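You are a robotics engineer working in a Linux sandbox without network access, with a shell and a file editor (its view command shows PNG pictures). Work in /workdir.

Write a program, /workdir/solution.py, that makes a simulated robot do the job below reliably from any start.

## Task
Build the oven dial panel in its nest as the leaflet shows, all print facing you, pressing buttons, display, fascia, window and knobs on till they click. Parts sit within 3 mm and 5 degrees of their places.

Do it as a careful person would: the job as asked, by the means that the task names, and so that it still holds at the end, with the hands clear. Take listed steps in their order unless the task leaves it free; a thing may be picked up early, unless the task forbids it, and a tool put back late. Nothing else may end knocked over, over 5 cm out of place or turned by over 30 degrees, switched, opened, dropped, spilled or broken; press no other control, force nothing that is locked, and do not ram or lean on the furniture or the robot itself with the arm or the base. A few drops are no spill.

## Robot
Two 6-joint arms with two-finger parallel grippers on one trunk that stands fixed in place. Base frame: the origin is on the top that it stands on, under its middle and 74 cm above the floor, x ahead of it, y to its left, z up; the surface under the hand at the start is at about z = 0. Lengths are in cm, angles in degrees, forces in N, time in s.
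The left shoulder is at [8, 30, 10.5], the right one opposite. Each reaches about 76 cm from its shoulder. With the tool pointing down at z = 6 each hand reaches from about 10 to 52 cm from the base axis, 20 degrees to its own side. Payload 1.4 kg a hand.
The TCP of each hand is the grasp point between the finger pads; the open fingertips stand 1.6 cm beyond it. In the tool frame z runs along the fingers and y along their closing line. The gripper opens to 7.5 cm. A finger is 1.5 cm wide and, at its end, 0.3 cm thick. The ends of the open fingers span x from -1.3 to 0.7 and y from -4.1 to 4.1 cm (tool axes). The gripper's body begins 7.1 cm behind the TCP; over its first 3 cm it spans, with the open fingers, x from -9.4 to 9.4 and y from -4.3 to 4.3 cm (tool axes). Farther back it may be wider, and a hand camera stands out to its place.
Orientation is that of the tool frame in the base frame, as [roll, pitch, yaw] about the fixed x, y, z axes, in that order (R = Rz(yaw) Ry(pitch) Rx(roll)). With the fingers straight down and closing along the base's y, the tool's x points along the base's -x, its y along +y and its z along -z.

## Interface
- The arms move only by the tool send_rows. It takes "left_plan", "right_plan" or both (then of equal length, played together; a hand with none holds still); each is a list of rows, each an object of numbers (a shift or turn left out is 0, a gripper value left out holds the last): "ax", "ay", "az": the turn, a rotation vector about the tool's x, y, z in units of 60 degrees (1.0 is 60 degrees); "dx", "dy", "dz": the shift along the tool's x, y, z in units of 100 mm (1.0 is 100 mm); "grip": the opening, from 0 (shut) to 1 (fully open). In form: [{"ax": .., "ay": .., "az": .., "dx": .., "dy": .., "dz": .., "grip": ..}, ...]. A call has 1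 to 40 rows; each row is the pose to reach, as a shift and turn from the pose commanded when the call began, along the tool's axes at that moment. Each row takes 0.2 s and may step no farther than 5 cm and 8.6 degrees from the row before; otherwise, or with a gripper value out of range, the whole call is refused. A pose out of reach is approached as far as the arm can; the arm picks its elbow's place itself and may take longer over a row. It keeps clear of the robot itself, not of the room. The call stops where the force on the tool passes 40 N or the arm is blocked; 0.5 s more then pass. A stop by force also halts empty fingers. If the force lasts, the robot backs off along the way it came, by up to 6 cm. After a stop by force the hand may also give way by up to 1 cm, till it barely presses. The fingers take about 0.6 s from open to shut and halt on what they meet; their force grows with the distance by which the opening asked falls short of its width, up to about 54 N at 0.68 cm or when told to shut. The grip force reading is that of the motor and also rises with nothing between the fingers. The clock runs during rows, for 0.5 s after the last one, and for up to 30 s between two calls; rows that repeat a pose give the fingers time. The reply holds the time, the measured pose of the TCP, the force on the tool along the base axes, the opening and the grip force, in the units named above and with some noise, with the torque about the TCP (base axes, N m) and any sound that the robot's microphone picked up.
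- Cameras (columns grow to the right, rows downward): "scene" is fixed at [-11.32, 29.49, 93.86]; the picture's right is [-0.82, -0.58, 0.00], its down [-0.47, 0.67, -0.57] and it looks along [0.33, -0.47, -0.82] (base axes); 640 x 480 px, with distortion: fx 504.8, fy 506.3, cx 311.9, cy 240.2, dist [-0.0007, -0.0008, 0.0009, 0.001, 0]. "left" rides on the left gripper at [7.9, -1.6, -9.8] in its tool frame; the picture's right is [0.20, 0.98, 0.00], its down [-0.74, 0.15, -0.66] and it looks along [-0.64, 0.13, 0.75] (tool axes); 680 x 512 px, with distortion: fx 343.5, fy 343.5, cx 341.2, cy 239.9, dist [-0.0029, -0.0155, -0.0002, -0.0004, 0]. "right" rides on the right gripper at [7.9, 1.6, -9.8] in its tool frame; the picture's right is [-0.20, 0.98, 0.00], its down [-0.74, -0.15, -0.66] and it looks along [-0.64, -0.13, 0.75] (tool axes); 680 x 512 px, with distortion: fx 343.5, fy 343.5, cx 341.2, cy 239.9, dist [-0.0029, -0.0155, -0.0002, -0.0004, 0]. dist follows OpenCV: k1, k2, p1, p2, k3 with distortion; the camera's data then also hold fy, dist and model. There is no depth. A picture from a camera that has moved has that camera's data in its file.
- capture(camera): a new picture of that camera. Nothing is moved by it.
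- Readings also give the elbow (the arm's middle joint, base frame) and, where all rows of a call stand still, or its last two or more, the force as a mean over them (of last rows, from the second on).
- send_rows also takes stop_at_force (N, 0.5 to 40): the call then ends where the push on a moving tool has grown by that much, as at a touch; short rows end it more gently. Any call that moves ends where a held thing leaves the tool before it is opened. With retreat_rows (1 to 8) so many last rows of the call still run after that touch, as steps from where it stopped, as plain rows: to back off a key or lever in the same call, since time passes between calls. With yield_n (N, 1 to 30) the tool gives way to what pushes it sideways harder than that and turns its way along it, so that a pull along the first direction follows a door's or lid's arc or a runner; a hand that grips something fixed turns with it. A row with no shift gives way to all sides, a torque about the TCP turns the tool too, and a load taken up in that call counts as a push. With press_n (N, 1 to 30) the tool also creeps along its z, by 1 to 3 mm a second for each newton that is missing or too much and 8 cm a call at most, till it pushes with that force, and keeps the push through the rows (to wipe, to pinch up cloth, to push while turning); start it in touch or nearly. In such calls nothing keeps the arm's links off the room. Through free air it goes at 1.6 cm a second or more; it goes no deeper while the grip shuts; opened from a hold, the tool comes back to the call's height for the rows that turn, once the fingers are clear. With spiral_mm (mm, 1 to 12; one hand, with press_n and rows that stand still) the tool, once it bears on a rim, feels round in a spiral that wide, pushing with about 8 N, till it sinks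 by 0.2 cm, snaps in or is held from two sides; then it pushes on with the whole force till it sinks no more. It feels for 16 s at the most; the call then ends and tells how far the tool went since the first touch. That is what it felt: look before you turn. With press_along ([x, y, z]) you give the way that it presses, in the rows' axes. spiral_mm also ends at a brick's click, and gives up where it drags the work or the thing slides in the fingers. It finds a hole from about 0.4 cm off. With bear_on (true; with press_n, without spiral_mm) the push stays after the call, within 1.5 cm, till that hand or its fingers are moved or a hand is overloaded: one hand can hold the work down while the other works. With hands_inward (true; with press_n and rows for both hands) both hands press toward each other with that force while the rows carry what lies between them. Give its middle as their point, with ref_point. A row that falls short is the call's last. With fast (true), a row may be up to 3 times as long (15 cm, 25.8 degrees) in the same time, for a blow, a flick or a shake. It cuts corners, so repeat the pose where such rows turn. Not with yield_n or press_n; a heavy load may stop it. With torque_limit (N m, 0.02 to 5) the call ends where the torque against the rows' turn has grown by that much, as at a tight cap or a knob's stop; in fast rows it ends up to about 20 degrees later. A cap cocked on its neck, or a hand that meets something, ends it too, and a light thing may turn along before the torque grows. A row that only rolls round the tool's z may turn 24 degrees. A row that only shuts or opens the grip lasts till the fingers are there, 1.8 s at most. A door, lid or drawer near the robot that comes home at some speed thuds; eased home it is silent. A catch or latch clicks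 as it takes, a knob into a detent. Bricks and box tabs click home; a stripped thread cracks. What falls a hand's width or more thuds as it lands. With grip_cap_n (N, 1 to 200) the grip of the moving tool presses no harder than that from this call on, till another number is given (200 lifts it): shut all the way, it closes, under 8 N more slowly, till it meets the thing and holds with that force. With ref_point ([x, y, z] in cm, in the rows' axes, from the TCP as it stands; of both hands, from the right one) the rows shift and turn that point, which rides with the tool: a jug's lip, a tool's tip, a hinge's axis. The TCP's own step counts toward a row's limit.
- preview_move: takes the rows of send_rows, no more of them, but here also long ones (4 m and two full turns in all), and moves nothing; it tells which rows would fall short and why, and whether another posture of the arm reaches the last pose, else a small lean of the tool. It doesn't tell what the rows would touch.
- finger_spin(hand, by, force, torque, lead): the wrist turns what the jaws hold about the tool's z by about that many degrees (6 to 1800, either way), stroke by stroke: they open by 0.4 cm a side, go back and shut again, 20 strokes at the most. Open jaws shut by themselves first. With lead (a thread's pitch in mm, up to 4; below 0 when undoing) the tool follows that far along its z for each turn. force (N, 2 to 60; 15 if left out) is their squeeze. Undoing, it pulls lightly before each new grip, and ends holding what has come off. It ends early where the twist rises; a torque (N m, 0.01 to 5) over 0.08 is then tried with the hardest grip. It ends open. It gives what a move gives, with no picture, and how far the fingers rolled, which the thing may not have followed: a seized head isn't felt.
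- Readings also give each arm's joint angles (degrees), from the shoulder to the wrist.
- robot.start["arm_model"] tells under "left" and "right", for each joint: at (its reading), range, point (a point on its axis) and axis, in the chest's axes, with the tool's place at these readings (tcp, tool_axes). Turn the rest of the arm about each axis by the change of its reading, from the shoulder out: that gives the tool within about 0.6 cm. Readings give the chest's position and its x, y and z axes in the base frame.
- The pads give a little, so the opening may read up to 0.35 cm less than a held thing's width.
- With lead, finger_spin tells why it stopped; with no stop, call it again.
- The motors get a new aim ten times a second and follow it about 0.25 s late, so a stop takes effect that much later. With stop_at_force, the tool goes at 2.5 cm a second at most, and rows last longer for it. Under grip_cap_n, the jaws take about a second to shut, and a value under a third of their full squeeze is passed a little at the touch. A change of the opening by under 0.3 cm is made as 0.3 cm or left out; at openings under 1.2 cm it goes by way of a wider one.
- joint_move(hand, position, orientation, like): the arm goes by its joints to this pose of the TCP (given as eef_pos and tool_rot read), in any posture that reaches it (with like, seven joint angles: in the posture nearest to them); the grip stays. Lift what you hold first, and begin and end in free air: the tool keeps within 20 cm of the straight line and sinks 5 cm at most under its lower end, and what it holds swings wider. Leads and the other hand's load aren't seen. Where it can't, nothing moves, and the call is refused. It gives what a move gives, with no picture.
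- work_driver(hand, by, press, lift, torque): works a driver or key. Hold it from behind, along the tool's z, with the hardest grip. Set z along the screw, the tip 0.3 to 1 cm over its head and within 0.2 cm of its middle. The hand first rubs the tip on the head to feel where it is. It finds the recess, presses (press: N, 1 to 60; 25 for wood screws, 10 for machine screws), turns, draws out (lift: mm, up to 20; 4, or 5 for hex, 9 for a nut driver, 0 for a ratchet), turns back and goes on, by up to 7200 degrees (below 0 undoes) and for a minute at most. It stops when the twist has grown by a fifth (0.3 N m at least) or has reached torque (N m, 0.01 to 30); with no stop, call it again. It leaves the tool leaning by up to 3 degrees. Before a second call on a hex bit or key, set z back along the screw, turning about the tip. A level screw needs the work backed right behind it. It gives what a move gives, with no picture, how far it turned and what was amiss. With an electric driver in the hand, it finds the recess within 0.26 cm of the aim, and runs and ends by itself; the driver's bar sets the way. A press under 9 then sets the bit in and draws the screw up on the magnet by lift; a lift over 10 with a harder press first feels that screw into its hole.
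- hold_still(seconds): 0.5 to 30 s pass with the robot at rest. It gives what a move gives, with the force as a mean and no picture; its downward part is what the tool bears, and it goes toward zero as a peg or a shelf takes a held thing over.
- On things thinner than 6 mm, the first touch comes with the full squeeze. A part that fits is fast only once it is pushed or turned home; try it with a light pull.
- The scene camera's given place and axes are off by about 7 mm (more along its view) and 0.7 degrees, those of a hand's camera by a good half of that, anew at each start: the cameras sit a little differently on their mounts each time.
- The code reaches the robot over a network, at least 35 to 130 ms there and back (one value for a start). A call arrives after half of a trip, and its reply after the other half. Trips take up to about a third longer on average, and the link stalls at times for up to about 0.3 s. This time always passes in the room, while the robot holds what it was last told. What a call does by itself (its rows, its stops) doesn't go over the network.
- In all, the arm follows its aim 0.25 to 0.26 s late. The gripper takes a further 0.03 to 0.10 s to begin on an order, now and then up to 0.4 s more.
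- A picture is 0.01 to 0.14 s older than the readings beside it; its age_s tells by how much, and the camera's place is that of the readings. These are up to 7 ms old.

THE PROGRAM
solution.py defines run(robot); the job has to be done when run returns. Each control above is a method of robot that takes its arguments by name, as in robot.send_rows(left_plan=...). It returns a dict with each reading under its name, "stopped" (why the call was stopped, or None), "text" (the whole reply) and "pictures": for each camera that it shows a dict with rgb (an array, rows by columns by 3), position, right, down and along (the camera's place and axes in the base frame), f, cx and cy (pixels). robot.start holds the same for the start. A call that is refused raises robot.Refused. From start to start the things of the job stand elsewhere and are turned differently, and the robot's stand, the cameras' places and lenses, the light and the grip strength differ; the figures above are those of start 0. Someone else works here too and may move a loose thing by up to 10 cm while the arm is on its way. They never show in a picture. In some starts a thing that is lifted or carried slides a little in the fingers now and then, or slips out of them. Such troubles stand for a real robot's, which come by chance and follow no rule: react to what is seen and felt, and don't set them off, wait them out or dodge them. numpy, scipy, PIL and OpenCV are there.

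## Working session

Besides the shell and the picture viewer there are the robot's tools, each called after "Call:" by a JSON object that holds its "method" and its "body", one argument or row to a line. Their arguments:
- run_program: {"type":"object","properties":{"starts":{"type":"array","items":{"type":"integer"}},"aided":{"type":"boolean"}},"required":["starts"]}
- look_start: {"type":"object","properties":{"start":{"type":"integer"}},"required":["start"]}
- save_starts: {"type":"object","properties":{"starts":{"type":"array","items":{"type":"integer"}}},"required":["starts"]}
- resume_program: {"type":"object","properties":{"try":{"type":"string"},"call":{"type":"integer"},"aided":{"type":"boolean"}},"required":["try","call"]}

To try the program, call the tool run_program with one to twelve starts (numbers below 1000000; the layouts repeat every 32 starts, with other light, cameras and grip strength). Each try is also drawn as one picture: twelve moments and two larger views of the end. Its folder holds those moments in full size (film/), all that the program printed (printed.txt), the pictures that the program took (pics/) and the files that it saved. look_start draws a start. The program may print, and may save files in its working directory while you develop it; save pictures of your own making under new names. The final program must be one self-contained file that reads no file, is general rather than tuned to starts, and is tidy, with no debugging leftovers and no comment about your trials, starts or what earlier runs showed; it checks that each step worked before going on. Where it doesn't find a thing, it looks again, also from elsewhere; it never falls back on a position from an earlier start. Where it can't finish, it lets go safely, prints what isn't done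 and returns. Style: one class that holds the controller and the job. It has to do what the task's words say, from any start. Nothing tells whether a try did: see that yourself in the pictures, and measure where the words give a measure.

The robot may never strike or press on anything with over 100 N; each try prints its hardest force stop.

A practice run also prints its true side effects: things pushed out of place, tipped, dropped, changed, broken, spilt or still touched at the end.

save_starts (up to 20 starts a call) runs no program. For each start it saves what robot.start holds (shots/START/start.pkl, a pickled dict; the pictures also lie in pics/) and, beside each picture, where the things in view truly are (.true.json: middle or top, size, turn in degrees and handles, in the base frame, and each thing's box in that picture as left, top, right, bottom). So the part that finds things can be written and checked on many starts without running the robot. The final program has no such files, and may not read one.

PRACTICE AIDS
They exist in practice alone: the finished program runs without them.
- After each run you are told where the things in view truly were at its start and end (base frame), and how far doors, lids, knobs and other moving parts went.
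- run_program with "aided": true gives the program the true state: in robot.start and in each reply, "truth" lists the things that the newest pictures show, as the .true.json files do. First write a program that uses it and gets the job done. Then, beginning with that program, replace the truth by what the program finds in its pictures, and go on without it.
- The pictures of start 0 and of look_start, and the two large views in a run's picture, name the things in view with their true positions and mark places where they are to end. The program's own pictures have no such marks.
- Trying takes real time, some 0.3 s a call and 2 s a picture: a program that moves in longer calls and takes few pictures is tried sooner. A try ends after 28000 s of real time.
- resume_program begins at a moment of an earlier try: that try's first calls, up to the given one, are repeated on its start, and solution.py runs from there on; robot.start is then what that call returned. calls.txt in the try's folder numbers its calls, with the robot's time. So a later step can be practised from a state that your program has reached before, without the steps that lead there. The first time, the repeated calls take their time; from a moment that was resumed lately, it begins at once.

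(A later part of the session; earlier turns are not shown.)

Call:
{"method": "run_program", "body": {
  "starts": [96,97,98,99,100,101,102,103,104,105,106,107]
}}

```text
start 96: the program ran to its end; ended at 1019 s after 542 calls; force stops 0; side effects: none; picture: runs/028_start96/film.png
truly, at the start (base frame, cm): grey back plate middle [15.0, 2.4, 1.4], turned -73.0 degrees; dial board middle [38.5, 13.9, 3.1], turned -93.0 degrees; brass spacer middle [23.8, -42.8, 1.3], turned -82.0 degrees; brass spacer middle [24.4, -46.6, 1.3], turned -82.0 degrees; brass spacer middle [25.0, -50.4, 1.3], turned -82.0 degrees; brass spacer middle [25.5, -54.1, 1.3], turned -82.0 degrees; red button middle [20.4, -55.5, 1.3], turned -82.0 degrees; orange button middle [18.7, -43.6, 1.3], turned -82.0 degrees; yellow button middle [21.6, -63.4, 1.3], turned -82.0 degrees; white button middle [19.9, -51.5, 1.3], turned -82.0 degrees; blue button middle [21.0, -59.4, 1.3], turned -82.0 degrees; green button middle [19.3, -47.6, 1.3], turned -82.0 degrees; silver-topped knob middle [26.1, -58.2, 1.3], turned -82.0 degrees; silver-topped knob middle [26.8, -62.8, 1.3], turned -82.0 degrees; digit display middle [58.4, 9.6, 0.6], turned -84.0 degrees; black fascia middle [40.1, -50.0, 1.7], turned 96.0 degrees
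truly, at the end (base frame, cm): grey back plate middle [28.5, -20.5, 2.2], turned -90.0 degrees; white button middle [28.4, -24.6, 4.4], turned -21.0 degrees; blue button middle [28.4, -26.4, 4.4], turned -111.0 degrees; green button middle [28.4, -28.2, 4.4], turned -112.0 degrees; silver-topped knob middle [28.4, -31.1, 5.9], turned -21.0 degrees; silver-topped knob middle [28.4, -9.9, 5.9], turned -21.0 degrees; black fascia middle [28.5, -20.5, 3.3], turned -90.0 degrees; display window middle [28.5, -20.5, 5.2], turned -90.0 degrees; panel parts tray middle [22.7, -53.1, 0.6], turned -82.0 degrees; pink parts rack middle [30.0, 72.5, 0.8], turned -90.0 degrees; board rest middle [41.5, 13.8, 0.7], turned -93.0 degrees

start 97: the program ran to its end; ended at 1330 s after 748 calls; force stops 0; side effects: none; picture: runs/028_start97/film.png
truly, at the start (base frame, cm): grey back plate middle [16.5, 51.6, 1.4], turned -151.0 degrees; dial board middle [34.8, 61.1, 3.1], turned -89.0 degrees; brass spacer middle [26.1, 0.9, 1.3], turned -70.0 degrees; brass spacer middle [27.4, -2.6, 1.3], turned -70.0 degrees; brass spacer middle [28.8, -6.2, 1.3], turned -70.0 degrees; brass spacer middle [30.1, -9.7, 1.3], turned -70.0 degrees; red button middle [25.4, -12.1, 1.3], turned -70.0 degrees; orange button middle [21.2, -0.9, 1.3], turned -70.0 degrees; yellow button middle [28.2, -19.6, 1.3], turned -70.0 degrees; white button middle [24.0, -8.4, 1.3], turned -70.0 degrees; blue button middle [26.8, -15.9, 1.3], turned -70.0 degrees; green button middle [22.6, -4.6, 1.3], turned -70.0 degrees; silver-topped knob middle [31.5, -13.6, 1.3], turned -70.0 degrees; silver-topped knob middle [33.2, -18.0, 1.3], turned -70.0 degrees; black fascia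 middle [47.7, -13.1, 1.7], turned 85.0 degrees; display window middle [43.4, 55.0, 1.4], turned -85.0 degrees
truly, at the end (base frame, cm): grey back plate middle [28.5, 24.5, 2.2], turned -90.0 degrees; dial board middle [28.6, 24.4, 4.6], turned -90.0 degrees; red button middle [28.6, 32.1, 4.4], turned -87.0 degrees; orange button middle [28.6, 30.3, 4.4], turned -100.0 degrees; yellow button middle [28.6, 28.5, 4.4], turned -84.0 degrees; white button middle [28.6, 20.3, 4.4], turned -11.0 degrees; blue button middle [28.5, 18.5, 4.4], turned 157.0 degrees; green button middle [28.5, 16.7, 4.4], turned -101.0 degrees; silver-topped knob middle [28.6, 35.0, 5.9], turned -9.0 degrees; silver-topped knob middle [28.5, 13.8, 5.9], turned 63.0 degrees; digit display middle [28.6, 24.4, 3.8], turned -89.0 degrees; black fascia middle [28.5, 24.5, 3.3], turned -90.0 degrees; display window middle [28.5, 24.5, 5.2], turned 90.0 degrees; board rest middle [39.3, 59.2, 0.7], turned -85.0 degrees; panel parts tray middle [27.2, -9.3, 0.6], turned -70.0 degrees; leaflet middle [60.1, 25.1, 13.3], turned -88.0 degrees
slid yellow; replan display; slid display

start 98: the program ran to its end; ended at 1153 s after 624 calls; force stops 0; side effects: none; picture: runs/028_start98/film.png
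truly, at the start (base frame, cm): grey back plate middle [16.6, 50.6, 1.4], turned 136.0 degrees; dial board middle [43.0, 68.0, 1.9], turned 169.0 degrees; brass spacer middle [22.8, 1.0, 1.3], turned -69.0 degrees; brass spacer middle [24.1, -2.5, 1.3], turned -69.0 degrees; brass spacer middle [25.5, -6.1, 1.3], turned -69.0 degrees; brass spacer middle [26.8, -9.6, 1.3], turned -69.0 degrees; red button middle [22.2, -12.0, 1.3], turned -69.0 degrees; orange button middle [17.9, -0.8, 1.3], turned -69.0 degrees; yellow button middle [25.1, -19.5, 1.3], turned -69.0 degrees; white button middle [20.8, -8.3, 1.3], turned -69.0 degrees; blue button middle [23.6, -15.8, 1.3], turned -69.0 degrees; green button middle [19.3, -4.6, 1.3], turned -69.0 degrees; silver-topped knob middle [28.3, -13.4, 1.3], turned -69.0 degrees; silver-topped knob middle [30.0, -17.8, 1.3], turned -69.0 degrees; black fascia middle [50.9, -15.4, 1.7], turned -66.0 degrees; display window middle [40.0, 50.2, 1.4], turned -91.0 degrees
truly, at the end (base frame, cm): grey back plate middle [28.5, 24.5, 2.2], turned -90.0 degrees; dial board middle [28.6, 24.5, 4.6], turned -90.0 degrees; red button middle [28.6, 32.2, 4.4], turned 65.0 degrees; orange button middle [28.6, 30.4, 4.4], turned -84.0 degrees; yellow button middle [28.6, 28.6, 4.4], turned 157.0 degrees; white button middle [28.6, 20.4, 4.4], turned 7.0 degrees; blue button middle [28.6, 18.6, 4.4], turned 20.0 degrees; green button middle [28.6, 16.8, 4.4], turned -83.0 degrees; silver-topped knob middle [28.6, 35.1, 5.9], turned -113.0 degrees; silver-topped knob middle [28.6, 13.9, 5.9], turned 21.0 degrees; digit display middle [28.6, 24.5, 3.8], turned -91.0 degrees; black fascia middle [28.5, 24.5, 3.3], turned -90.0 degrees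; display window middle [28.5, 24.5, 5.2], turned 90.0 degrees; board rest middle [36.3, 54.8, 0.7], turned -91.0 degrees; leaflet middle [55.3, 29.4, 13.3], turned -88.0 degrees; panel parts tray middle [23.9, -9.2, 0.6], turned -69.0 degrees

start 99: the program ran to its end; ended at 886 s after 512 calls; force stops 0; side effects: none; picture: runs/028_start99/film.png
truly, at the start (base frame, cm): grey back plate middle [27.7, 60.1, 1.4], turned 93.0 degrees; dial board middle [29.6, 36.0, 3.1], turned -144.0 degrees; brass spacer middle [15.5, 11.4, 1.3], turned -73.0 degrees; brass spacer middle [16.6, 7.7, 1.3], turned -73.0 degrees; brass spacer middle [17.7, 4.1, 1.3], turned -73.0 degrees; brass spacer middle [18.8, 0.5, 1.3], turned -73.0 degrees; red button middle [14.0, -1.6, 1.3], turned -73.0 degrees; orange button middle [10.5, 9.9, 1.3], turned -73.0 degrees; yellow button middle [16.3, -9.3, 1.3], turned -73.0 degrees; white button middle [12.9, 2.2, 1.3], turned -73.0 degrees; blue button middle [15.2, -5.5, 1.3], turned -73.0 degrees; green button middle [11.7, 6.0, 1.3], turned -73.0 degrees; silver-topped knob middle [20.0, -3.5, 1.3], turned -73.0 degrees; silver-topped knob middle [21.4, -8.0, 1.3], turned -73.0 degrees; digit display middle [9.8, 56.3, 0.6], turned -37.0 degrees; black fascia middle [40.6, -1.6, 1.7], turned -82.0 degrees
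truly, at the end (base frame, cm): grey back plate middle [28.5, 24.5, 2.2], turned -90.0 degrees; dial board middle [28.5, 24.6, 4.6], turned -90.0 degrees; red button middle [28.5, 32.3, 4.4], turned 3.0 degrees; orange button middle [28.5, 30.5, 4.4], turned -87.0 degrees; yellow button middle [28.5, 28.7, 4.4], turned -88.0 degrees; white button middle [28.5, 20.5, 4.4], turned 1.0 degrees; blue button middle [28.5, 18.7, 4.4], turned -88.0 degrees; green button middle [28.5, 16.9, 4.4], turned -87.0 degrees; silver-topped knob middle [28.5, 35.2, 5.9], turned -15.0 degrees; silver-topped knob middle [28.5, 14.0, 5.9], turned -12.0 degrees; digit display middle [28.5, 24.6, 3.8], turned -90.0 degrees; black fascia middle [28.5, 24.5, 3.3], turned -90.0 degrees; display window middle [28.5, 24.5, 5.2], turned 90.0 degrees; board rest middle [39.5, 54.5, 0.7], turned -90.0 degrees; leaflet middle [60.0, 31.1, 13.3], turned -84.0 degrees
slid spacer; slid blue

start 100: the program ran to its end; ended at 1318 s after 671 calls; force stops 0; side effects: none; picture: runs/028_start100/film.png
truly, at the start (base frame, cm): grey back plate middle [17.9, 48.2, 1.4], turned -110.0 degrees; dial board middle [35.2, 45.4, 3.1], turned -88.0 degrees; brass spacer middle [24.3, -8.0, 1.3], turned -83.0 degrees; brass spacer middle [24.8, -11.8, 1.3], turned -83.0 degrees; brass spacer middle [25.3, -15.5, 1.3], turned -83.0 degrees; brass spacer middle [25.8, -19.3, 1.3], turned -83.0 degrees; red button middle [20.7, -20.6, 1.3], turned -83.0 degrees; orange button middle [19.1, -8.7, 1.3], turned -83.0 degrees; white button middle [20.2, -16.6, 1.3], turned -83.0 degrees; green button middle [19.7, -12.6, 1.3], turned -83.0 degrees; silver-topped knob middle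 [26.3, -23.4, 1.3], turned -83.0 degrees; digit display middle [45.2, 55.6, 0.8], turned 170.0 degrees; black fascia middle [38.7, -14.5, 1.7], turned -90.0 degrees; display window middle [42.1, 41.1, 1.4], turned -88.0 degrees; board rest middle [38.2, 45.5, 0.7], turned -88.0 degrees; panel parts tray middle [23.0, -18.2, 0.6], turned -83.0 degrees
truly, at the end (base frame, cm): grey back plate middle [28.5, 14.5, 2.2], turned -90.0 degrees; dial board middle [28.5, 14.6, 4.6], turned -90.0 degrees; red button middle [28.5, 22.3, 4.4], turned -127.0 degrees; orange button middle [28.5, 20.5, 4.4], turned -99.0 degrees; yellow button middle [28.5, 18.7, 4.4], turned -82.0 degrees; white button middle [28.5, 10.5, 4.4], turned -111.0 degrees; blue button middle [28.5, 8.7, 4.4], turned 82.0 degrees; green button middle [28.5, 6.9, 4.4], turned -158.0 degrees; silver-topped knob middle [28.5, 25.2, 5.9], turned 36.0 degrees; silver-topped knob middle [28.5, 4.0, 5.9], turned -128.0 degrees; digit display middle [28.5, 14.6, 3.8], turned -90.0 degrees; black fascia middle [28.5, 14.5, 3.3], turned -90.0 degrees; display window middle [28.5, 14.5, 5.2], turned 90.0 degrees; board rest middle [38.2, 45.5, 0.7], turned -88.0 degrees; panel parts tray middle [23.0, -18.2, 0.6], turned -83.0 degrees
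H:the plate isn't where it was; slid display

start 101: the program ran to its end; ended at 984 s after 571 calls; force stops 0; side effects: none; picture: runs/028_start101/film.png
truly, at the start (base frame, cm): grey back plate middle [21.2, 12.9, 1.4], turned 63.0 degrees; dial board middle [46.9, 24.9, 1.9], turned -65.0 degrees; brass spacer middle [30.6, -41.4, 1.3], turned -89.0 degrees; brass spacer middle [30.7, -45.2, 1.3], turned -89.0 degrees; brass spacer middle [30.8, -49.0, 1.3], turned -89.0 degrees; brass spacer middle [30.9, -52.8, 1.3], turned -89.0 degrees; red button middle [25.7, -53.6, 1.3], turned -89.0 degrees; orange button middle [25.4, -41.6, 1.3], turned -89.0 degrees; yellow button middle [25.9, -61.6, 1.3], turned -89.0 degrees; white button middle [25.6, -49.6, 1.3], turned -89.0 degrees; blue button middle [25.8, -57.6, 1.3], turned -89.0 degrees; green button middle [25.5, -45.6, 1.3], turned -89.0 degrees; silver-topped knob middle [31.0, -56.9, 1.3], turned -89.0 degrees; silver-topped knob middle [31.1, -61.6, 1.3], turned -89.0 degrees; digit display middle [40.8, -19.5, 0.6], turned 69.0 degrees; black fascia middle [41.6, -47.3, 1.7], turned -87.0 degrees
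truly, at the end (base frame, cm): grey back plate middle [28.5, -20.5, 2.2], turned -90.0 degrees; red button middle [28.5, -12.8, 4.4], turned -30.0 degrees; orange button middle [28.5, -14.6, 4.4], turned 48.0 degrees; yellow button middle [28.5, -16.4, 4.4], turned 61.0 degrees; white button middle [28.5, -24.6, 4.4], turned -29.0 degrees; blue button middle [28.6, -26.4, 4.4], turned -118.0 degrees; green button middle [28.6, -28.2, 4.4], turned -135.0 degrees; silver-topped knob middle [28.6, -31.1, 5.9], turned -28.0 degrees; silver-topped knob middle [28.5, -9.9, 5.9], turned -29.0 degrees; digit display middle [28.5, -20.5, 3.8], turned -89.0 degrees; black fascia middle [28.5, -20.5, 3.3], turned -90.0 degrees; display window middle [28.5, -20.5, 5.2], turned -89.0 degrees; panel parts tray middle [28.3, -51.5, 0.6], turned -89.0 degrees; board rest middle [38.6, 13.5, 0.7], turned -95.0 degrees
slid plate

start 102: the program ran to its end; ended at 1102 s after 630 calls; force stops 0; side effects: none; picture: runs/028_start102/film.png
truly, at the start (base frame, cm): grey back plate middle [21.8, 10.4, 1.4], turned -70.0 degrees; dial board middle [23.9, -19.1, 2.7], turned -155.0 degrees; brass spacer middle [20.3, -47.3, 1.3], turned -93.0 degrees; brass spacer middle [20.1, -51.1, 1.3], turned -93.0 degrees; brass spacer middle [19.9, -54.9, 1.3], turned -93.0 degrees; brass spacer middle [19.7, -58.6, 1.3], turned -93.0 degrees; red button middle [14.5, -59.0, 1.3], turned -93.0 degrees; orange button middle [15.1, -47.0, 1.3], turned -93.0 degrees; yellow button middle [14.1, -67.0, 1.3], turned -93.0 degrees; white button middle [14.7, -55.0, 1.3], turned -93.0 degrees; blue button middle [14.3, -63.0, 1.3], turned -93.0 degrees; green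 button middle [14.9, -51.0, 1.3], turned -93.0 degrees; silver-topped knob middle [19.5, -62.7, 1.3], turned -93.0 degrees; silver-topped knob middle [19.3, -67.4, 1.3], turned -93.0 degrees; digit display middle [62.8, 7.7, 0.6], turned 121.0 degrees; black fascia middle [46.3, -66.1, 1.7], turned -140.0 degrees
truly, at the end (base frame, cm): grey back plate middle [28.5, -25.5, 2.2], turned -90.0 degrees; dial board middle [28.4, -25.5, 4.6], turned -90.0 degrees; brass spacer middle [29.9, -15.5, 2.0], turned -29.0 degrees; brass spacer middle [27.1, -15.5, 2.0], turned -31.0 degrees; brass spacer middle [29.9, -35.5, 2.0], turned -27.0 degrees; red button middle [28.4, -17.8, 4.4], turned -19.0 degrees; orange button middle [28.4, -19.6, 4.4], turned 58.0 degrees; yellow button middle [28.4, -21.4, 4.4], turned -108.0 degrees; white button middle [28.4, -29.6, 4.4], turned -18.0 degrees; blue button middle [28.4, -31.4, 4.4], turned -17.0 degrees; green button middle [28.4, -33.2, 4.4], turned -108.0 degrees; silver-topped knob middle [28.4, -36.1, 5.9], turned -19.0 degrees; silver-topped knob middle [28.4, -14.9, 5.9], turned -17.0 degrees; digit display middle [28.4, -25.5, 3.8], turned -90.0 degrees; black fascia middle [28.5, -25.5, 3.3], turned -90.0 degrees; display window middle [28.5, -25.5, 5.2], turned -89.0 degrees
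surprise; slid knob

start 103: the program ran to its end; ended at 1692 s after 885 calls; force stops 0; side effects: none; picture: runs/028_start103/film.png
truly, at the start (base frame, cm): grey back plate middle [18.2, 45.6, 1.4], turned -77.0 degrees; dial board middle [21.8, 15.7, 2.3], turned 133.0 degrees; brass spacer middle [25.0, -10.4, 1.3], turned -90.0 degrees; brass spacer middle [25.0, -14.2, 1.3], turned -90.0 degrees; brass spacer middle [24.9, -18.0, 1.3], turned -90.0 degrees; brass spacer middle [24.9, -21.8, 1.3], turned -90.0 degrees; red button middle [19.7, -22.4, 1.3], turned -90.0 degrees; orange button middle [19.8, -10.4, 1.3], turned -90.0 degrees; yellow button middle [19.7, -30.4, 1.3], turned -90.0 degrees; white button middle [19.7, -18.4, 1.3], turned -90.0 degrees; blue button middle [19.7, -26.4, 1.3], turned -90.0 degrees; green button middle [19.8, -14.4, 1.3], turned -90.0 degrees; silver-topped knob middle [24.9, -25.9, 1.3], turned -90.0 degrees; silver-topped knob middle [24.9, -30.6, 1.3], turned -90.0 degrees; digit display middle [30.9, 31.6, 0.8], turned 85.0 degrees; black fascia middle [47.7, -26.0, 1.7], turned -69.0 degrees
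truly, at the end (base frame, cm): grey back plate middle [28.5, 14.5, 2.2], turned -90.0 degrees; dial board middle [28.4, 14.5, 4.6], turned -90.0 degrees; red button middle [28.4, 22.2, 4.4], turned -38.0 degrees; orange button middle [28.4, 20.4, 4.4], turned -104.0 degrees; yellow button middle [28.4, 18.6, 4.4], turned -45.0 degrees; white button middle [28.4, 10.4, 4.4], turned -136.0 degrees; blue button middle [28.4, 8.6, 4.4], turned -105.0 degrees; silver-topped knob middle [28.4, 3.9, 5.9], turned -107.0 degrees; silver-topped knob middle [28.4, 25.1, 5.9], turned 45.0 degrees; digit display middle [28.4, 14.5, 3.8], turned -90.0 degrees; black fascia middle [28.5, 14.5, 3.3], turned -90.0 degrees; display window middle [28.5, 14.5, 5.2], turned 90.0 degrees; board rest middle [39.8, 45.6, 0.7], turned -91.0 degrees; panel parts tray middle [22.3, -20.4, 0.6], turned -90.0 degrees
H:the red isn't where it was; slid orange; slid white; H:the arm met something: left hand out of reach, approached as; H:the fascia slipped out of the fingers; slid knob

start 104: the program ran to its end; ended at 984 s after 551 calls; force stops 0; side effects: none; picture: runs/028_start104/film.png
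truly, at the start (base frame, cm): grey back plate middle [15.6, 56.1, 1.4], turned 132.0 degrees; dial board middle [26.6, 32.8, 2.9], turned 15.0 degrees; brass spacer middle [30.9, 3.6, 1.3], turned -92.0 degrees; brass spacer middle [30.7, -0.2, 1.3], turned -92.0 degrees; brass spacer middle [30.6, -4.0, 1.3], turned -92.0 degrees; brass spacer middle [30.4, -7.8, 1.3], turned -92.0 degrees; red button middle [25.2, -8.2, 1.3], turned -92.0 degrees; orange button middle [25.7, 3.8, 1.3], turned -92.0 degrees; yellow button middle [24.9, -16.2, 1.3], turned -92.0 degrees; white button middle [25.4, -4.2, 1.3], turned -92.0 degrees; blue button middle [25.1, -12.2, 1.3], turned -92.0 degrees; green button middle [25.5, -0.2, 1.3], turned -92.0 degrees; silver-topped knob middle [30.3, -11.9, 1.3], turned -92.0 degrees; silver-topped knob middle [30.1, -16.6, 1.3], turned -92.0 degrees; digit display middle [34.1, 54.3, 0.9], turned 37.0 degrees; black fascia middle [40.4, -10.0, 1.7], turned -93.0 degrees
truly, at the end (base frame, cm): grey back plate middle [28.5, 24.5, 2.2], turned -90.0 degrees; dial board middle [28.5, 24.5, 4.6], turned -90.0 degrees; red button middle [28.5, 32.2, 4.4], turned -33.0 degrees; orange button middle [28.5, 30.4, 4.4], turned -122.0 degrees; yellow button middle [28.5, 28.6, 4.4], turned -108.0 degrees; white button middle [28.5, 20.4, 4.4], turned -34.0 degrees; blue button middle [28.5, 18.6, 4.4], turned 162.0 degrees; green button middle [28.5, 16.8, 4.4], turned -124.0 degrees; silver-topped knob middle [28.5, 35.1, 5.9], turned -138.0 degrees; silver-topped knob middle [28.5, 13.9, 5.9], turned -4.0 degrees; digit display middle [28.5, 24.5, 3.8], turned -90.0 degrees; black fascia middle [28.5, 24.5, 3.3], turned -90.0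 degrees; display window middle [28.5, 24.5, 5.2], turned 90.0 degrees; board rest middle [39.5, 54.5, 0.7], turned -90.0 degrees; leaflet middle [60.2, 24.4, 13.3], turned -96.0 degrees
slid window

start 105: the program ran to its end; ended at 1112 s after 617 calls; force stops 0; side effects: none; picture: runs/028_start105/film.png
truly, at the start (base frame, cm): grey back plate middle [10.9, 50.7, 1.4], turned 116.0 degrees; dial board middle [50.3, 59.6, 1.7], turned 88.0 degrees; brass spacer middle [28.3, -0.2, 1.3], turned -102.0 degrees; brass spacer middle [27.6, -4.0, 1.3], turned -102.0 degrees; brass spacer middle [26.8, -7.7, 1.3], turned -102.0 degrees; brass spacer middle [26.0, -11.4, 1.3], turned -102.0 degrees; red button middle [20.8, -11.0, 1.3], turned -102.0 degrees; orange button middle [23.2, 0.8, 1.3], turned -102.0 degrees; yellow button middle [19.2, -18.8, 1.3], turned -102.0 degrees; white button middle [21.6, -7.0, 1.3], turned -102.0 degrees; blue button middle [20.0, -14.9, 1.3], turned -102.0 degrees; green button middle [22.4, -3.1, 1.3], turned -102.0 degrees; silver-topped knob middle [25.2, -15.4, 1.3], turned -102.0 degrees; silver-topped knob middle [24.3, -20.0, 1.3], turned -102.0 degrees; digit display middle [35.2, 36.6, 0.8], turned 18.0 degrees; black fascia middle [52.2, -8.5, 1.7], turned 163.0 degrees
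truly, at the end (base frame, cm): grey back plate middle [28.5, 24.5, 2.2], turned -90.0 degrees; dial board middle [28.5, 24.6, 4.6], turned -90.0 degrees; red button middle [28.5, 32.3, 4.4], turned -26.0 degrees; orange button middle [28.5, 30.5, 4.4], turned -132.0 degrees; yellow button middle [28.5, 28.7, 4.4], turned 136.0 degrees; white button middle [28.5, 20.5, 4.4], turned -28.0 degrees; blue button middle [28.5, 18.7, 4.4], turned 153.0 degrees; green button middle [28.5, 16.9, 4.4], turned -117.0 degrees; silver-topped knob middle [28.5, 35.2, 5.9], turned 78.0 degrees; silver-topped knob middle [28.5, 14.0, 5.9], turned 123.0 degrees; digit display middle [28.5, 24.6, 3.8], turned -91.0 degrees; black fascia middle [28.5, 24.5, 3.3], turned -90.0 degrees; display window middle [28.5, 24.5, 5.2], turned 89.0 degrees; board rest middle [35.5, 57.8, 0.7], turned -82.0 degrees; panel parts tray middle [23.8, -9.5, 0.6], turned -102.0 degrees; leaflet middle [56.7, 22.8, 13.3], turned -91.0 degrees

start 106: the program ran to its end; ended at 1573 s after 832 calls; force stops 0; side effects: none; picture: runs/028_start106/film.png
truly, at the start (base frame, cm): grey back plate middle [21.1, 11.5, 1.4], turned -103.0 degrees; dial board middle [34.6, 12.3, 3.1], turned -92.0 degrees; brass spacer middle [22.0, -41.2, 1.3], turned -70.0 degrees; brass spacer middle [23.3, -44.7, 1.3], turned -70.0 degrees; brass spacer middle [24.6, -48.3, 1.3], turned -70.0 degrees; brass spacer middle [25.9, -51.9, 1.3], turned -70.0 degrees; red button middle [21.3, -54.2, 1.3], turned -70.0 degrees; orange button middle [17.1, -43.0, 1.3], turned -70.0 degrees; yellow button middle [24.1, -61.7, 1.3], turned -70.0 degrees; white button middle [19.9, -50.5, 1.3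], turned -70.0 degrees; blue button middle [22.7, -58.0, 1.3], turned -70.0 degrees; green button middle [18.5, -46.7, 1.3], turned -70.0 degrees; silver-topped knob middle [27.4, -55.7, 1.3], turned -70.0 degrees; silver-topped knob middle [29.0, -60.1, 1.3], turned -70.0 degrees; digit display middle [43.2, -15.7, 0.6], turned -130.0 degrees; black fascia middle [42.6, -49.9, 1.7], turned -102.0 degrees
truly, at the end (base frame, cm): grey back plate middle [28.5, -15.5, 2.2], turned -90.0 degrees; dial board middle [28.4, -15.5, 4.6], turned -90.0 degrees; orange button middle [28.4, -9.6, 4.4], turned 66.0 degrees; white button middle [28.4, -19.6, 4.4], turned -9.0 degrees; blue button middle [28.4, -21.4, 4.4], turned 80.0 degrees; green button middle [28.4, -23.2, 4.4], turned -99.0 degrees; silver-topped knob middle [28.4, -26.1, 5.9], turned -10.0 degrees; black fascia middle [28.5, -15.5, 3.3], turned -90.0 degrees; display window middle [28.5, -15.5, 5.2], turned -90.0 degrees; panel parts tray middle [23.0, -51.5, 0.6], turned -70.0 degrees; pink parts rack middle [30.0, 77.5, 0.8], turned -90.0 degrees; board rest middle [37.6, 12.2, 0.7], turned -92.0 degrees
H:the fingers met something over the plate; H:there is no way to take the plate

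start 107: the program ran to its end; ended at 2177 s after 998 calls; force stops 0; side effects: none; picture: runs/028_start107/film.png
truly, at the start (base frame, cm): dial board middle [27.4, 36.4, 3.1], turned -177.0 degrees; brass spacer middle [26.9, 1.4, 1.3], turned -119.0 degrees; brass spacer middle [25.0, -1.9, 1.3], turned -119.0 degrees; brass spacer middle [23.2, -5.2, 1.3], turned -119.0 degrees; brass spacer middle [21.3, -8.5, 1.3], turned -119.0 degrees; red button middle [16.5, -6.5, 1.3], turned -119.0 degrees; orange button middle [22.3, 3.9, 1.3], turned -119.0 degrees; yellow button middle [12.6, -13.5, 1.3], turned -119.0 degrees; white button middle [18.4, -3.0, 1.3], turned -119.0 degrees; blue button middle [14.5, -10.0, 1.3], turned -119.0 degrees; green button middle [20.4, 0.5, 1.3], turned -119.0 degrees; silver-topped knob middle [19.3, -12.1, 1.3], turned -119.0 degrees; silver-topped knob middle [17.0, -16.2, 1.3], turned -119.0 degrees; digit display middle [39.5, 60.7, 0.8], turned 90.0 degrees; black fascia middle [47.7, -9.6, 1.7], turned 3.0 degrees; display window middle [36.3, 47.8, 1.4], turned -94.0 degrees
truly, at the end (base frame, cm): grey back plate middle [28.5, 24.5, 2.2], turned -90.0 degrees; dial board middle [28.5, 24.4, 4.6], turned -90.0 degrees; red button middle [28.4, 32.1, 4.4], turned -44.0 degrees; orange button middle [28.4, 30.3, 4.4], turned -150.0 degrees; yellow button middle [28.4, 28.5, 4.4], turned 152.0 degrees; white button middle [28.5, 20.3, 4.4], turned -41.0 degrees; blue button middle [28.5, 18.5, 4.4], turned -179.0 degrees; green button middle [28.5, 16.7, 4.4], turned -151.0 degrees; silver-topped knob middle [28.4, 35.0, 5.9], turned -75.0 degrees; silver-topped knob middle [28.5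, 13.8, 5.9], turned -134.0 degrees; digit display middle [28.5, 24.4, 3.8], turned -91.0 degrees; black fascia middle [28.5, 24.5, 3.3], turned -90.0 degrees; display window middle [28.5, 24.5, 5.2], turned 90.0 degrees; board rest middle [32.7, 52.5, 0.7], turned -94.0 degrees; leaflet middle [58.6, 23.7, 13.3], turned -87.0 degrees
H:the spacer isn't where it was; H:the spacer again isn't where it was; H:the arm met something: left hand out of reach, approached as; H:the arm met something: left hand out of reach, approached as; H:the knob isn't where it was; H:the knob again isn't where it was
```

```bash
cd /workdir; cp -r src src_v2b; python dev/digest.py 028
```

```text
96: S pla:1 spa:-2 spa:-1 spa:-1=-0.16 spa:-1 ~boa boa:-1 red:-2*+ ora:-0*+ yel:0* whi:-1* blu:-0*+ gre:-2*+ ~dis dis:7*+ fas:5+*+ ~win win:1+*+ kno:-1*+ kno:-1*+ calls 542 real 1844 cpu 124
97: S pla:1=-0.18 spa:-1=-0.17 spa:-1=-0.15 spa:-3 spa:-2=-0.15 boa:-0 red:0* ora:-1*+ ~yel yel:-1* whi:0*+ blu:-1+++,-2+++,-1+++,-1+++,-0+++,-1+++,-0++*+ gre:-2*+ ~dis dis:6+,6+,6*+ ~fas fas:4+*+ win:2+*+ kno:2* kno:0*+ calls 748 real 2435 cpu 194
98: S ~pla pla:0 spa:-1 spa:-1 spa:-2 spa:0 ~boa boa:-1 red:-0* ora:0*+ yel:-1*+ whi:-1*+ blu:-0* gre:-0* ~dis dis:7*+ ~fas fas:-0++*+ win:1+*+ kno:0* kno:0*+ calls 624 real 1983 cpu 136
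99: S ~boa pla:1=-0.16 spa:-1 spa:0 spa:-0 spa:-2 boa:-1 red:-1*+ ora:-1* yel:-1*+ whi:-1*+ blu:-1* gre:-0* dis:7*+ fas:0+*+=-0.28 win:2+*+ kno:1+*+ kno:-0* calls 512 real 1746 cpu 134
100: S !the plate isn't where it was! S pla:2=-0.15 spa:-0 spa:-1 spa:-1 spa:0 boa:-0 red:-1*+ ora:-1*+ ~yel yel:1* whi:0*+ blu:1* gre:-0* ~dis dis:6+,7*+ ~fas fas:0+*+ win:1+*+ ~kno kno:0* kno:-0* calls 671 real 2235 cpu 211
101: S pla:-0 spa:-0 spa:-1 spa:-0 spa:-0 ~boa boa:-1 red:-0*+ ora:-0* yel:-1*+ whi:0*+ blu:-0*+ gre:0*+ dis:6+*+ fas:4++*+ ~win win:1+*+ kno:-1*+ kno:0*+ calls 571 real 1858 cpu 115
102: S ~boa pla:-1=-0.16 spa:-1=-0.15 spa:-2=-0.16 spa:19,19,19,-0 spa:-0 boa:-0 red:0*+ ora:0* yel:-0*+ whi:0* blu:-0*+ gre:0*+ ~dis dis:7*+ ~fas fas:4+*+=-0.15 win:0+*+ kno:0*+ kno:0*+ calls 630 real 2051 cpu 159
103: S ~dis ~boa pla:1=-0.16 spa:-1 spa:2 spa:0 spa:-0 boa:-0 !the red isn't where it was! S red:0* ora:-1*+ ~yel yel:0* whi !oached as far as the arm can! S ~whi whi:1* blu:0*+ gre:1+++,1+++,1+++,-2*+ dis:6*+ ~fas !a slipped out of the fingers! S ~fas fas:5+,4+*+ win:2+++,0+*+ ~kno kno:0* kno:-1*+ calls 885 real 3023 cpu 275
104: S ~boa pla:-0 spa:-1 spa:-1 spa:-1 spa:-1 boa:-1 red:-1* ora:-0* yel:-1*+ whi:0* blu:-0*+ gre:-0*+ dis:7*+ ~fas fas:4+*+ win:1+*+ kno:1* kno:1* calls 551 real 1905 cpu 144
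105: S ~dis pla:-1=-0.15 spa:-1 spa:-0 spa:-0 spa:21,21,21,-1 ~boa boa:-1 red:0* ora:0* yel:-1*+ whi:1* blu:-0*+ gre:1* dis:6*+ ~fas fas:3+*+ win:1+*+ kno:-0*+ kno:-0* calls 617 real 2066 cpu 149
106: S ~boa !met something over the plate! S ! is no way to take the plate! S ~pla pla:-1 spa:0 spa:-1 spa:-1 spa:-1 boa:5,6,6,6,6,1 red:-1*+ ora:0* yel:0*+ whi:0* blu:0* gre:0*+ dis:7*+ fas:5+,1+*+ win:1+*+ kno:-0*+ kno:1*+ calls 832 real 2807 cpu 320
107: S ~boa pla:-1 spa:-2 spa:-0 spa:-0 !he spacer isn't where it was! S !cer again isn't where it was! S ~spa !oached as far as the arm can! S !oached as far as the arm can! S ~spa spa:-1 boa:-0 red:-0*+ ora:1* yel:0*+ whi:0*+ blu:-1*+ gre:0*+ ~dis dis:6*+ ~fas fas:-1+*+ win:1+*+ !the knob isn't where it was! S !nob again isn't where it was! S kno:-0*+ kno:-0*+ calls 998 real 3363 cpu 407
```

```bash
cd /workdir; L=runs/028_start107/log.txt; n=$(grep -n "HITCH" $L | head -1 | cut -d: -f1); m=$(grep -n "HITCH" $L | sed -n 4p | cut -d: -f1); sed -n "$((n-6)),$((m+12))p" $L | grep -v "stage\|settle" | cut -c1-330
```

```text
    SEATED spacer [-0.02 -0.01 -0.08 -0.05  0.28 90.01]
STEP spacer [10.  -1.4  2.1] call 175 clock 342.1 real 864 cpu 107
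  take spacer [21.28 -8.57  2.2 ] left tilt 0 w 1.2  cost 0.1 q [-72.  43.  65.  67.  -6. -18.] call 175
      #42 accept spacer s0.47 n30 [21.57 -8.26  2.2 ] yaw 0.2 lean 0.0 
      #43 spacer s0.41 n26 False moved [ 0.   -0.12  0.01 -0.11 -0.06 -0.03]
      last seek s0.45 n29
HITCH the spacer isn't where it was call 180 shot 45 in build>advance>take>examine
SURVEY call 180 shot 45
  leaflet 57.1,23.4,-84 c144 s0; tray 19.8,-5.9,61 c70 s80; rest 33.0,52.6,-94 c82 s84; fascia 47.9,-9.6,3 c60 s76; board 40.7,24.7,-90 c73 s72; window 36.2,47.9,86 c82 s95; display 40.1,60.8,90 c87 s69; knob 17.1,-16.0,0 c72 s51; knob 19.3,-12.1,-0 c58 s74; red 16.4,-6.4,0 c63 s84; orange 22.4,4.1,-0 c79 s87; yellow 12.4,-13.4,
STEP spacer [10.  -1.4  2.1] call 290 clock 639.5 real 1273 cpu 166
  take spacer [21.26 -8.45  2.2 ] left tilt 0 w 1.2  cost 0.0 q [-72.  40.  69.  62.  -2.  -4.] call 290
      last seek s0.45 n29
HITCH the spacer again isn't where it was call 293 shot 91 in build>advance>take>examine
SURVEY call 293 shot 91
  leaflet 57.1,23.4,-84 c144 s0; tray 19.8,-5.9,61 c72 s75; rest 32.9,52.6,-94 c82 s83; fascia 47.9,-9.5,3 c60 s77; board 40.7,24.7,-90 c72 s73; window 36.2,47.9,86 c83 s95; display 39.8,60.8,89 c87 s70; knob 17.1,-16.0,0 c69 s52; knob 19.3,-11.8,-0 c54 s65; red 16.5,-6.2,-0 c89 s77; orange 22.3,4.2,0 c87 s80; yellow 12.4,-13.5,
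STEP spacer [10.  -1.4  2.1] call 337 clock 794.9 real 1481 cpu 220
  take spacer [21.33 -8.38  0.4 ] left tilt 36 w 1.2 ONTO cost 0.8 q [-71.   9. 121.   7.  -5.  -4.] call 337
      #107 accept spacer s0.65 n35 [21.43 -8.28  0.4 ] yaw -0.0 lean 180.0 FALLEN
      #108 spacer s0.64 n34 True moved [ 0.    0.02  0.02 -0.01  0.    0.01]
    taken: w 1.07 off [ 0.01 -0.    0.07  0.    0.59  0.  ]
  set down at [19.64 29.73  0.58] 90 lean 106 q [ 56.   6. 141.  57. -23.  28.]
      #109 held spacer s0.65 n16 | s0.93 n16 vs taken [-0.01 -0.01  0.09  0.01  0.1   0.01] w 1.07
      #109 nest s0.58 n281 True moved [ 0.14 -0.18 -0.05 -0.78 -0.1  -0.3 ]
    lower: left -0.04 [-0.05 -0.08 -0.04] [-0.06 -0.11 -0.57] F [-0.9, -0.4, 1.4]
    eased [-15.02  -7.7   -2.4 ] F [0.9, 0.9, -0.9]
      #110 nest s0.60 n287 True moved [-0.17  0.1   0.06 -0.16  0.17  0.4 ]
      #110 accept spacer s0.77 n32 [20.   29.73  0.6 ] yaw -0.1 lean 90.0 FALLEN
STEP spacer [10.  -1.4  2.1] call 366 clock 855.1 real 1556 cpu 224
  take spacer [20.   29.73  0.6 ] left tilt 54 w 1.2 ONTO cost 2.1 q [-49.   1. 146.  55.  20. -35.] call 366
      TEXT ["left hand out of reach, approached as far as the arm can: row 27 (row 27: the arm would meet the robot's body; short by 0.2 cm and 5.0 degrees)"] call 367
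HITCH the arm met something: left hand out of reach, approached as far as the arm can call 367 shot 111 in build>advance>take>travel>send
SURVEY call 367 shot 111
    resync [-0.03 -0.02 -0.03  0.05 -0.11  0.03]
  leaflet 57.1,23.4,-84 c144 s0; tray 19.9,-5.8,61 c70 s80; rest 33.0,52.7,-94 c82 s83; fascia 47.9,-9.6,3 c59 s77; board 40.7,24.7,-90 c72 s73; window 36.3,47.9,86 c80 s92; display 39.9,60.8,89 c86 s68; knob 19.4,-12.0,0 c71 s52; knob 17.1,-16.1,0 c72 s54; red 16.5,-6.3,-0 c76 s82; orange 22.4,4.2,0 c82 s86; yellow 12.4,-13.4,0
STEP spacer [10.  -1.4  2.1] call 405 clock 976.3 real 1701 cpu 264
  take spacer [19.38 29.74  0.6 ] left tilt 54 w 1.2 ONTO cost 2.5 q [-51.   0. 147.  55.  19. -34.] call 405
      TEXT ["left hand out of reach, approached as far as the arm can: row 25 (row 25: the arm would meet the robot's body; short by 0.2 cm and 3.0 degrees)"] call 406
HITCH the arm met something: left hand out of reach, approached as far as the arm can call 406 shot 125 in build>advance>take>travel>send
SURVEY call 406 shot 125
    resync [ 0.07  0.   -0.02  0.03 -0.    0.03]
  leaflet 57.1,23.4,-84 c144 s0; tray 19.9,-5.8,61 c72 s74; rest 33.0,52.7,-94 c82 s83; fascia 47.9,-9.6,3 c60 s77; board 40.7,24.7,-90 c72 s73; window 36.3,47.9,86 c82 s95; display 40.0,60.7,90 c87 s67; knob 17.1,-16.1,0 c73 s51; knob 19.4,-12.0,-0 c72 s51; red 16.4,-6.4,0 c74 s83; orange 22.4,4.2,0 c82 s84; yellow 12.4,-13.4,0
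STEP spacer [10.  -1.4  2.1] call 446 clock 1102.6 real 1861 cpu 306
  take spacer [19.41 31.55  0.6 ] left tilt 54 w 1.2 ONTO cost 1.8 q [ 55.   5. 143.  57. -22.  27.] call 446
      #140 nest s0.57 n257 True moved [ 0.02 -0.18 -0.05 -0.83 -0.02 -0.13]
      #140 accept spacer s0.88 n35 [19.39 31.54  0.6 ] yaw 179.5 lean 90.0 FALLEN
      #141 nest s0.57 n255 True moved [-0.06  0.02 -0.   -0.41  0.11  0.05]
      #141 spacer s0.84 n33 True moved [-0.   -0.02 -0.01 -0.02 -0.22 -0.04]
    taken: w 1.00 off [ 0.11  0.   -0.03  0.   -0.39  0.  ]
```

```bash
cd /workdir/dev; cat rv.py; cat dbg.py; cat ../src/b_shapes.py; grep -n "HITCH" ../runs/028_start107/log.txt | cut -c1-200
```

```text
"""rv.py RUN_start idx[:name|:raw|:x,y,w,h];.. [scale]  -- draws recorded fits"""
from core import *
def shape_of(name,parts):
    s=KINDS[name.strip('*')].carried if '*' in name else KINDS[name].shape
    if name=='nest' or name=='board' and parts>5:
        own=np.eye(4) if name=='nest' else STEPS[5].seat; L=[s]
        for st in STEPS[0 if name=='nest' else 6:parts]:
            m=moved(KINDS[st.name].fitted,inverse(own)@st.seat); L.append(m if st.base==name and st.name!='board' else plain(m))
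        s=joined(L)
    return s
def rec(run): return pickle.load(open(f'/workdir/runs/{run}/rec.pkl','rb'))
def view_of(r,grip=True):
    p=dict(r['meta']); p['rgb']=cv2.imdecode(r['jpg'],1); v=make_view(p)
    if grip: cover_gripper(v,r['hand'],r['mount'],r['opening'])
    return v
if __name__=='__main__':
    R=rec(sys.argv[1]); sc=float(sys.argv[3]) if len(sys.argv)>3 else 1.3; ims=[]
    for spec in sys.argv[2].split(';' if ';' in sys.argv[2] or ':' in sys.argv[2] else ','):
        if not spec: continue
        i,*o=spec.split(':'); r=R[int(i)]; raw='raw' in o; v=view_of(r,not raw)
        names=[x for x in o if x.strip('*') in KINDS]; box=[x for x in o if ',' in x]
        items=[] if raw else [(shape_of(f[0],f[4] if isinstance(f[4],int) else 0),f[1]) for f in r['fits'] if not names or f[0] in names]
        im=draw(v,items,sc,crop=bool(names) and not box)
        if box: x,y,w,h=(np.array(box[0].split(','),int)*sc).astype(int); im=im[y:y+h,x:x+w].copy()
        cv2.putText(im,i,(3,14),0,.5,(0,255,255)); ims.append(im)
    sheet(ims)
"""helpers to replay shots of a run with the state before them"""
import sys,os,glob
exec(open('/workdir/dev/mock.py').read().split("if __name__")[0])
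_c=open('/workdir/dev/core.py').read(); exec(_c[_c.index('def draw'):_c.index('def diff')])
LOGF=open('pre.txt','w')
def at(run,i):
    """builder in the last saved state before shot i, and that shot"""
    R=pickle.load(open(f'/workdir/runs/{run}/rec.pkl','rb')); r=R[i]
    call=max(c for c in (int(f.split('state')[1][:-4]) for f in glob.glob(f'/workdir/runs/{run}/state*')) if c<r["call"])
    b=P.__new__(P); load(b,f'/workdir/runs/{run}/state{call}.pkl')
    for t in b.things:
        if t.kind.grips and t.seat is None or t.name in('tray','rest'): t.shape=t.kind.shape
    return b,R
def shot_of(b,R,i):
    r=R[i]; arm=b.arms[r['hand']=='right']; arm.links=r['links']; arm.opening=r['opening']; p=dict(r['meta'],rgb=cv2.imdecode(r['jpg'],1)); r0=next(x for x in R if x['hand']==r['hand']); arm.gains=make_view(dict(r0['meta'],rgb=cv2.imdecode(r0['jpg'],1))).gains
    s=b.make_shot(arm,p); b.attend(s); return s

# ---------------------------------------------------------------- shapes
# A shape is a set of sample points on the edges of convex solids and printed marks. Each sample
# knows the two faces that meet there: their normals, their colours and the way out of each.

ANY = (np.nan,) * 3
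TABLE, BLUE, GREEN, GRIPPER = (112, 158, 192), (48, 78, 140), (36, 92, 70), (42, 45, 47)
BLACK, DARK, GREY, LIGHT = (32, 34, 37), (68, 70, 73), (132, 137, 140), (175, 180, 180)
WHITE, GOLD, BRASS, RED = (205, 212, 208), (165, 145, 70), (90, 65, 15), (165, 48, 44)


def rectangle(x, y, length, width):
    return np.array([x, y]) + np.array([[-1, -1], [1, -1], [1, 1], [-1, 1]]) * [length / 2, width / 2]


def circle(x, y, diameter, corners=24):
    angle = np.arange(corners) * 2 * np.pi / corners
    return np.array([x, y]) + np.column_stack([np.cos(angle), np.sin(angle)]) * diameter / 2


def rounded(length, width, radius):
    return np.vstack([circle(x, y, 2 * radius, 12)[np.arange(3 * k + 6, 3 * k + 10) % 12]
                      for k, (x, y) in enumerate(rectangle(0, 0, length - 2 * radius, width - 2 * radius))])


def edge(start, end, normals, insides, colours, behind, crease=True, spacing=0.25):
    """Samples of the edge between two faces; `insides` holds a point of each face."""
    start, end = np.asarray(start, float), np.asarray(end, float)
    length, along = np.linalg.norm(end - start), unit(end - start)
    count = max(1, int(length / spacing + 0.1337))
    outs = unit(np.cross(along, normals))
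    outs *= np.sign(np.sum(outs * (start - np.asarray(insides)), axis=1, keepdims=True))
    rest = np.concatenate([along, *normals, *outs, *colours, behind, [crease]])
    points = start + np.outer((np.arange(count) + 0.5) / count, end - start)
    return np.hstack([points, np.tile(rest, (count, 1))])


def mark(outline, z, colour, behind):
    """A flat, convex patch that faces up."""
    ring = np.column_stack([outline, np.full(len(outline), z)])
    edges = [edge(a, b, [Z, -Z], [ring.mean(0)] * 2, [colour, colour], behind)
             for a, b in zip(ring, np.roll(ring, -1, 0))]
    return Record(edges=np.vstack(edges), solids=[])


def solid(tiers, colour, side=None, behind=ANY, show="top sides foot"):
    """A convex solid through (outline, height) tiers, from the foot up; `show` names its usable edges."""
    rings = np.array([np.column_stack([outline, np.full(len(outline), z)]) for outline, z in tiers])
    onward, count = np.roll(rings, -1, 1), rings.shape[1]
    walls = unit(np.cross(onward[:-1] - rings[:-1], rings[1:] - rings[:-1]))
    normals = np.concatenate([np.tile(-Z, (1, count, 1)), walls, np.tile(Z, (1, count, 1))])
    middles = np.concatenate([np.tile(rings[0].mean(0), (1, count, 1)),
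                              (rings[:-1] + onward[:-1] + rings[1:] + onward[1:]) / 4,
                              np.tile(rings[-1].mean(0), (1, count, 1))])
    crease, side = side is not None, colour if side is None else side
    edges = [np.zeros((0, 28))]
    for k, i in product(range(len(rings)), range(count)):
        top = k == len(rings) - 1
        if ("top" if k else "foot") in show:
            edges.append(edge(rings[k, i], onward[k, i], normals[[k + 1, k], i], middles[[k + 1, k], i],
                              [colour if top else side, side], behind, crease and top))
        if k and "sides" in show:
            edges.append(edge(rings[k - 1, i], rings[k, i], normals[k, [i - 1, i]], middles[k, [i - 1, i]],
                              [side, side], behind, False, 0.2))
    planes = np.dstack([normals, np.sum(normals * middles, axis=2)]).reshape(-1, 4)
    return Record(edges=np.vstack(edges), solids=[planes[count - 1:1 - count]])


def block(outline, foot, top, *looks, **more):
    return solid([(outline, foot), (outline, top)], *looks, **more)


def bulk(x, y, length, width, foot, top):
    """A box that is in the way but shows no edges."""
    return block(rectangle(x, y, length, width), foot, top, ANY, show="")


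def hollow(shape):
    """The same edges, hiding nothing."""
    return Record(edges=shape.edges, solids=[])


def plain(shape):
    """The same solids, showing no edges."""
    return Record(edges=shape.edges[:0], solids=shape.solids)


def joined(shapes):
    return Record(edges=np.vstack([s.edges for s in shapes]), solids=[p for s in shapes for p in s.solids])


def moved(shape, pose):
    edges, rot = shape.edges.copy(), pose[:3, :3]
    edges[:, :18] = (edges[:, :18].reshape(-1, 3) @ rot.T).reshape(-1, 18)
    edges[:, :3] += pose[:3, 3]
    solids = [np.column_stack([p[:, :3] @ rot.T, p[:, 3] + p[:, :3] @ rot.T @ pose[:3, 3]])
              for p in shape.solids]
    return Record(edges=edges, solids=solids)


def hidden(points, eye, solids):
    """Which points some solid hides from the eye."""
    rays = eye - points
    points = points + 0.04 * unit(rays)
    result = np.zeros(len(points), bool)
    for planes in solids:
        speed, room = rays @ planes[:, :3].T, planes[:, 3] - 0.02 - points @ planes[:, :3].T
        when = room / np.where(speed == 0, 1e-9, speed)
        enter, leave = np.where(speed < 0, when, 0).max(1), np.where(speed >= 0, when, 1).min(1)
        result |= np.maximum(enter, 0) < leave
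    return result


def visible_edges(shape, eye):
    """The samples that the eye sees, with the way across each and the colours on its two sides."""
    edges = shape.edges
    rays = unit(eye - edges[:, :3])
    first, second = np.sum(rays * edges[:, 6:9], 1), np.sum(rays * edges[:, 9:12], 1)
    grazed = (abs(first) < 0.25) & (abs(first + second) < 1e-6)  # marks that are seen from the side
    first, second = first > 0, second > 0
    index = np.flatnonzero(((first != second) | (first & (edges[:, 27] > 0))) & ~grazed)
    index = index[~hidden(edges[index, :3], eye, shape.solids)]
    edges, first, both = edges[index], first[index, None], (first & second)[index, None]
    return Record(index=index, points=edges[:, :3], along=edges[:, 3:6],
                  across=np.where(first, edges[:, 12:15], edges[:, 15:18]),
                  inner=np.where(first, edges[:, 18:21], edges[:, 21:24]),
                  outer=np.where(both, edges[:, 21:24], edges[:, 24:27]))


def distances(points, solids):
    """How far each point lies outside the nearest solid, at least."""
    planes, starts = np.vstack(solids), np.cumsum([0] + [len(planes) for planes in solids[:-1]])
    return np.maximum.reduceat(points @ planes[:, :3].T - planes[:, 3], starts, axis=-1).min(-1)
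150:HITCH the spacer isn't where it was call 180 shot 45 in build>advance>take>examine
156:HITCH the spacer again isn't where it was call 293 shot 91 in build>advance>take>examine
178:HITCH the arm met something: left hand out of reach, approached as far as the arm can call 367 shot 111 in build>advance>take>travel>send
185:HITCH the arm met something: left hand out of reach, approached as far as the arm can call 406 shot 125 in build>advance>take>travel>send
631:HITCH the knob isn't where it was call 829 shot 221 in build>advance>take>examine
637:HITCH the knob again isn't where it was call 904 shot 250 in build>advance>take>examine
```

```bash
cd /workdir/dev; python rv.py 028_start107 "42:raw;90:raw;220:raw;249:raw" 0.9; sed -n 625,650p ../runs/028_start107/log.txt | cut -c1-250
```

```text
      #219 at seat window s0.94 n112
    height seen 0.06
    SEATED window [-0.01  0.01  0.06  0.15  0.2  -0.11]
STEP knob [-10.6   0.    6. ] call 826 clock 1766.8 real 2872 cpu 365
  take knob [ 19.32 -11.98   2.2 ] left tilt 0 w 2.8  cost 0.0 q [-75.  49.  55.  69.  -3.  -1.] call 826
      last seek s0.40 n25
HITCH the knob isn't where it was call 829 shot 221 in build>advance>take>examine
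SURVEY call 829 shot 221
  leaflet 57.1,23.4,-84 c144 s0; tray 19.9,-5.8,61 c73 s80; rest 32.9,52.7,-94 c90 s88; knob 19.3,-12.1,-0 c70 s51; knob 17.1,-16.1,-0 c72 s51
STEP knob [-10.6   0.    6. ] call 901 clock 1954.2 real 3087 cpu 380
  take knob [ 19.28 -12.05   2.21] left tilt 0 w 2.8  cost 0.0 q [-75.  49.  55.  69.  -3.  -0.] call 901
      last seek s0.44 n28
HITCH the knob again isn't where it was call 904 shot 250 in build>advance>take>examine
SURVEY call 904 shot 250
  leaflet 57.1,23.4,-84 c144 s0; tray 19.9,-5.8,61 c72 s80; rest 32.9,52.7,-94 c91 s88; knob 17.1,-16.1,-0 c72 s53; knob 19.3,-12.1,0 c70 s51
STEP knob [-10.6   0.    6. ] call 936 clock 2055.3 real 3200 cpu 402
  take knob [ 19.31 -12.06   2.2 ] left tilt 0 w 2.8  cost 0.1 q [-73.  47.  58.  67.  -2.  27.] call 936
      #262 accept knob s0.67 n42 [ 19.47 -11.88   2.2 ] yaw 0.0 lean 0.0 
      #263 knob s0.63 n40 True moved [-0.05 -0.12  0.   -0.06  0.03 -0.06]
    settle 1 calls [0.03 0.09 0.06] [ 0.02 -0.43 -0.12]
    settle 3 calls [-0.03  0.05  0.01] [ 0.27 -0.05 -0.36]
    taken: w 2.64 off [ 0.02  0.   -0.04  0.   -0.08  0.  ]
  seat knob q [ 14.  -4. 118.  58.  -3. -14.] call 950
      #264 held knob s0.49 n15 | s0.53 n17 vs taken [ 0.04  0.01  0.05 -0.04  1.47 -0.  ] w 2.64
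      #264 nest s0.68 n427 True moved [ 0.02 -0.18 -0.08 -0.54  0.32  0.16]
      #264 board s0.86 n77 True moved [ 0.09  0.02 -0.02 -0.06  0.12 -0.03]
```

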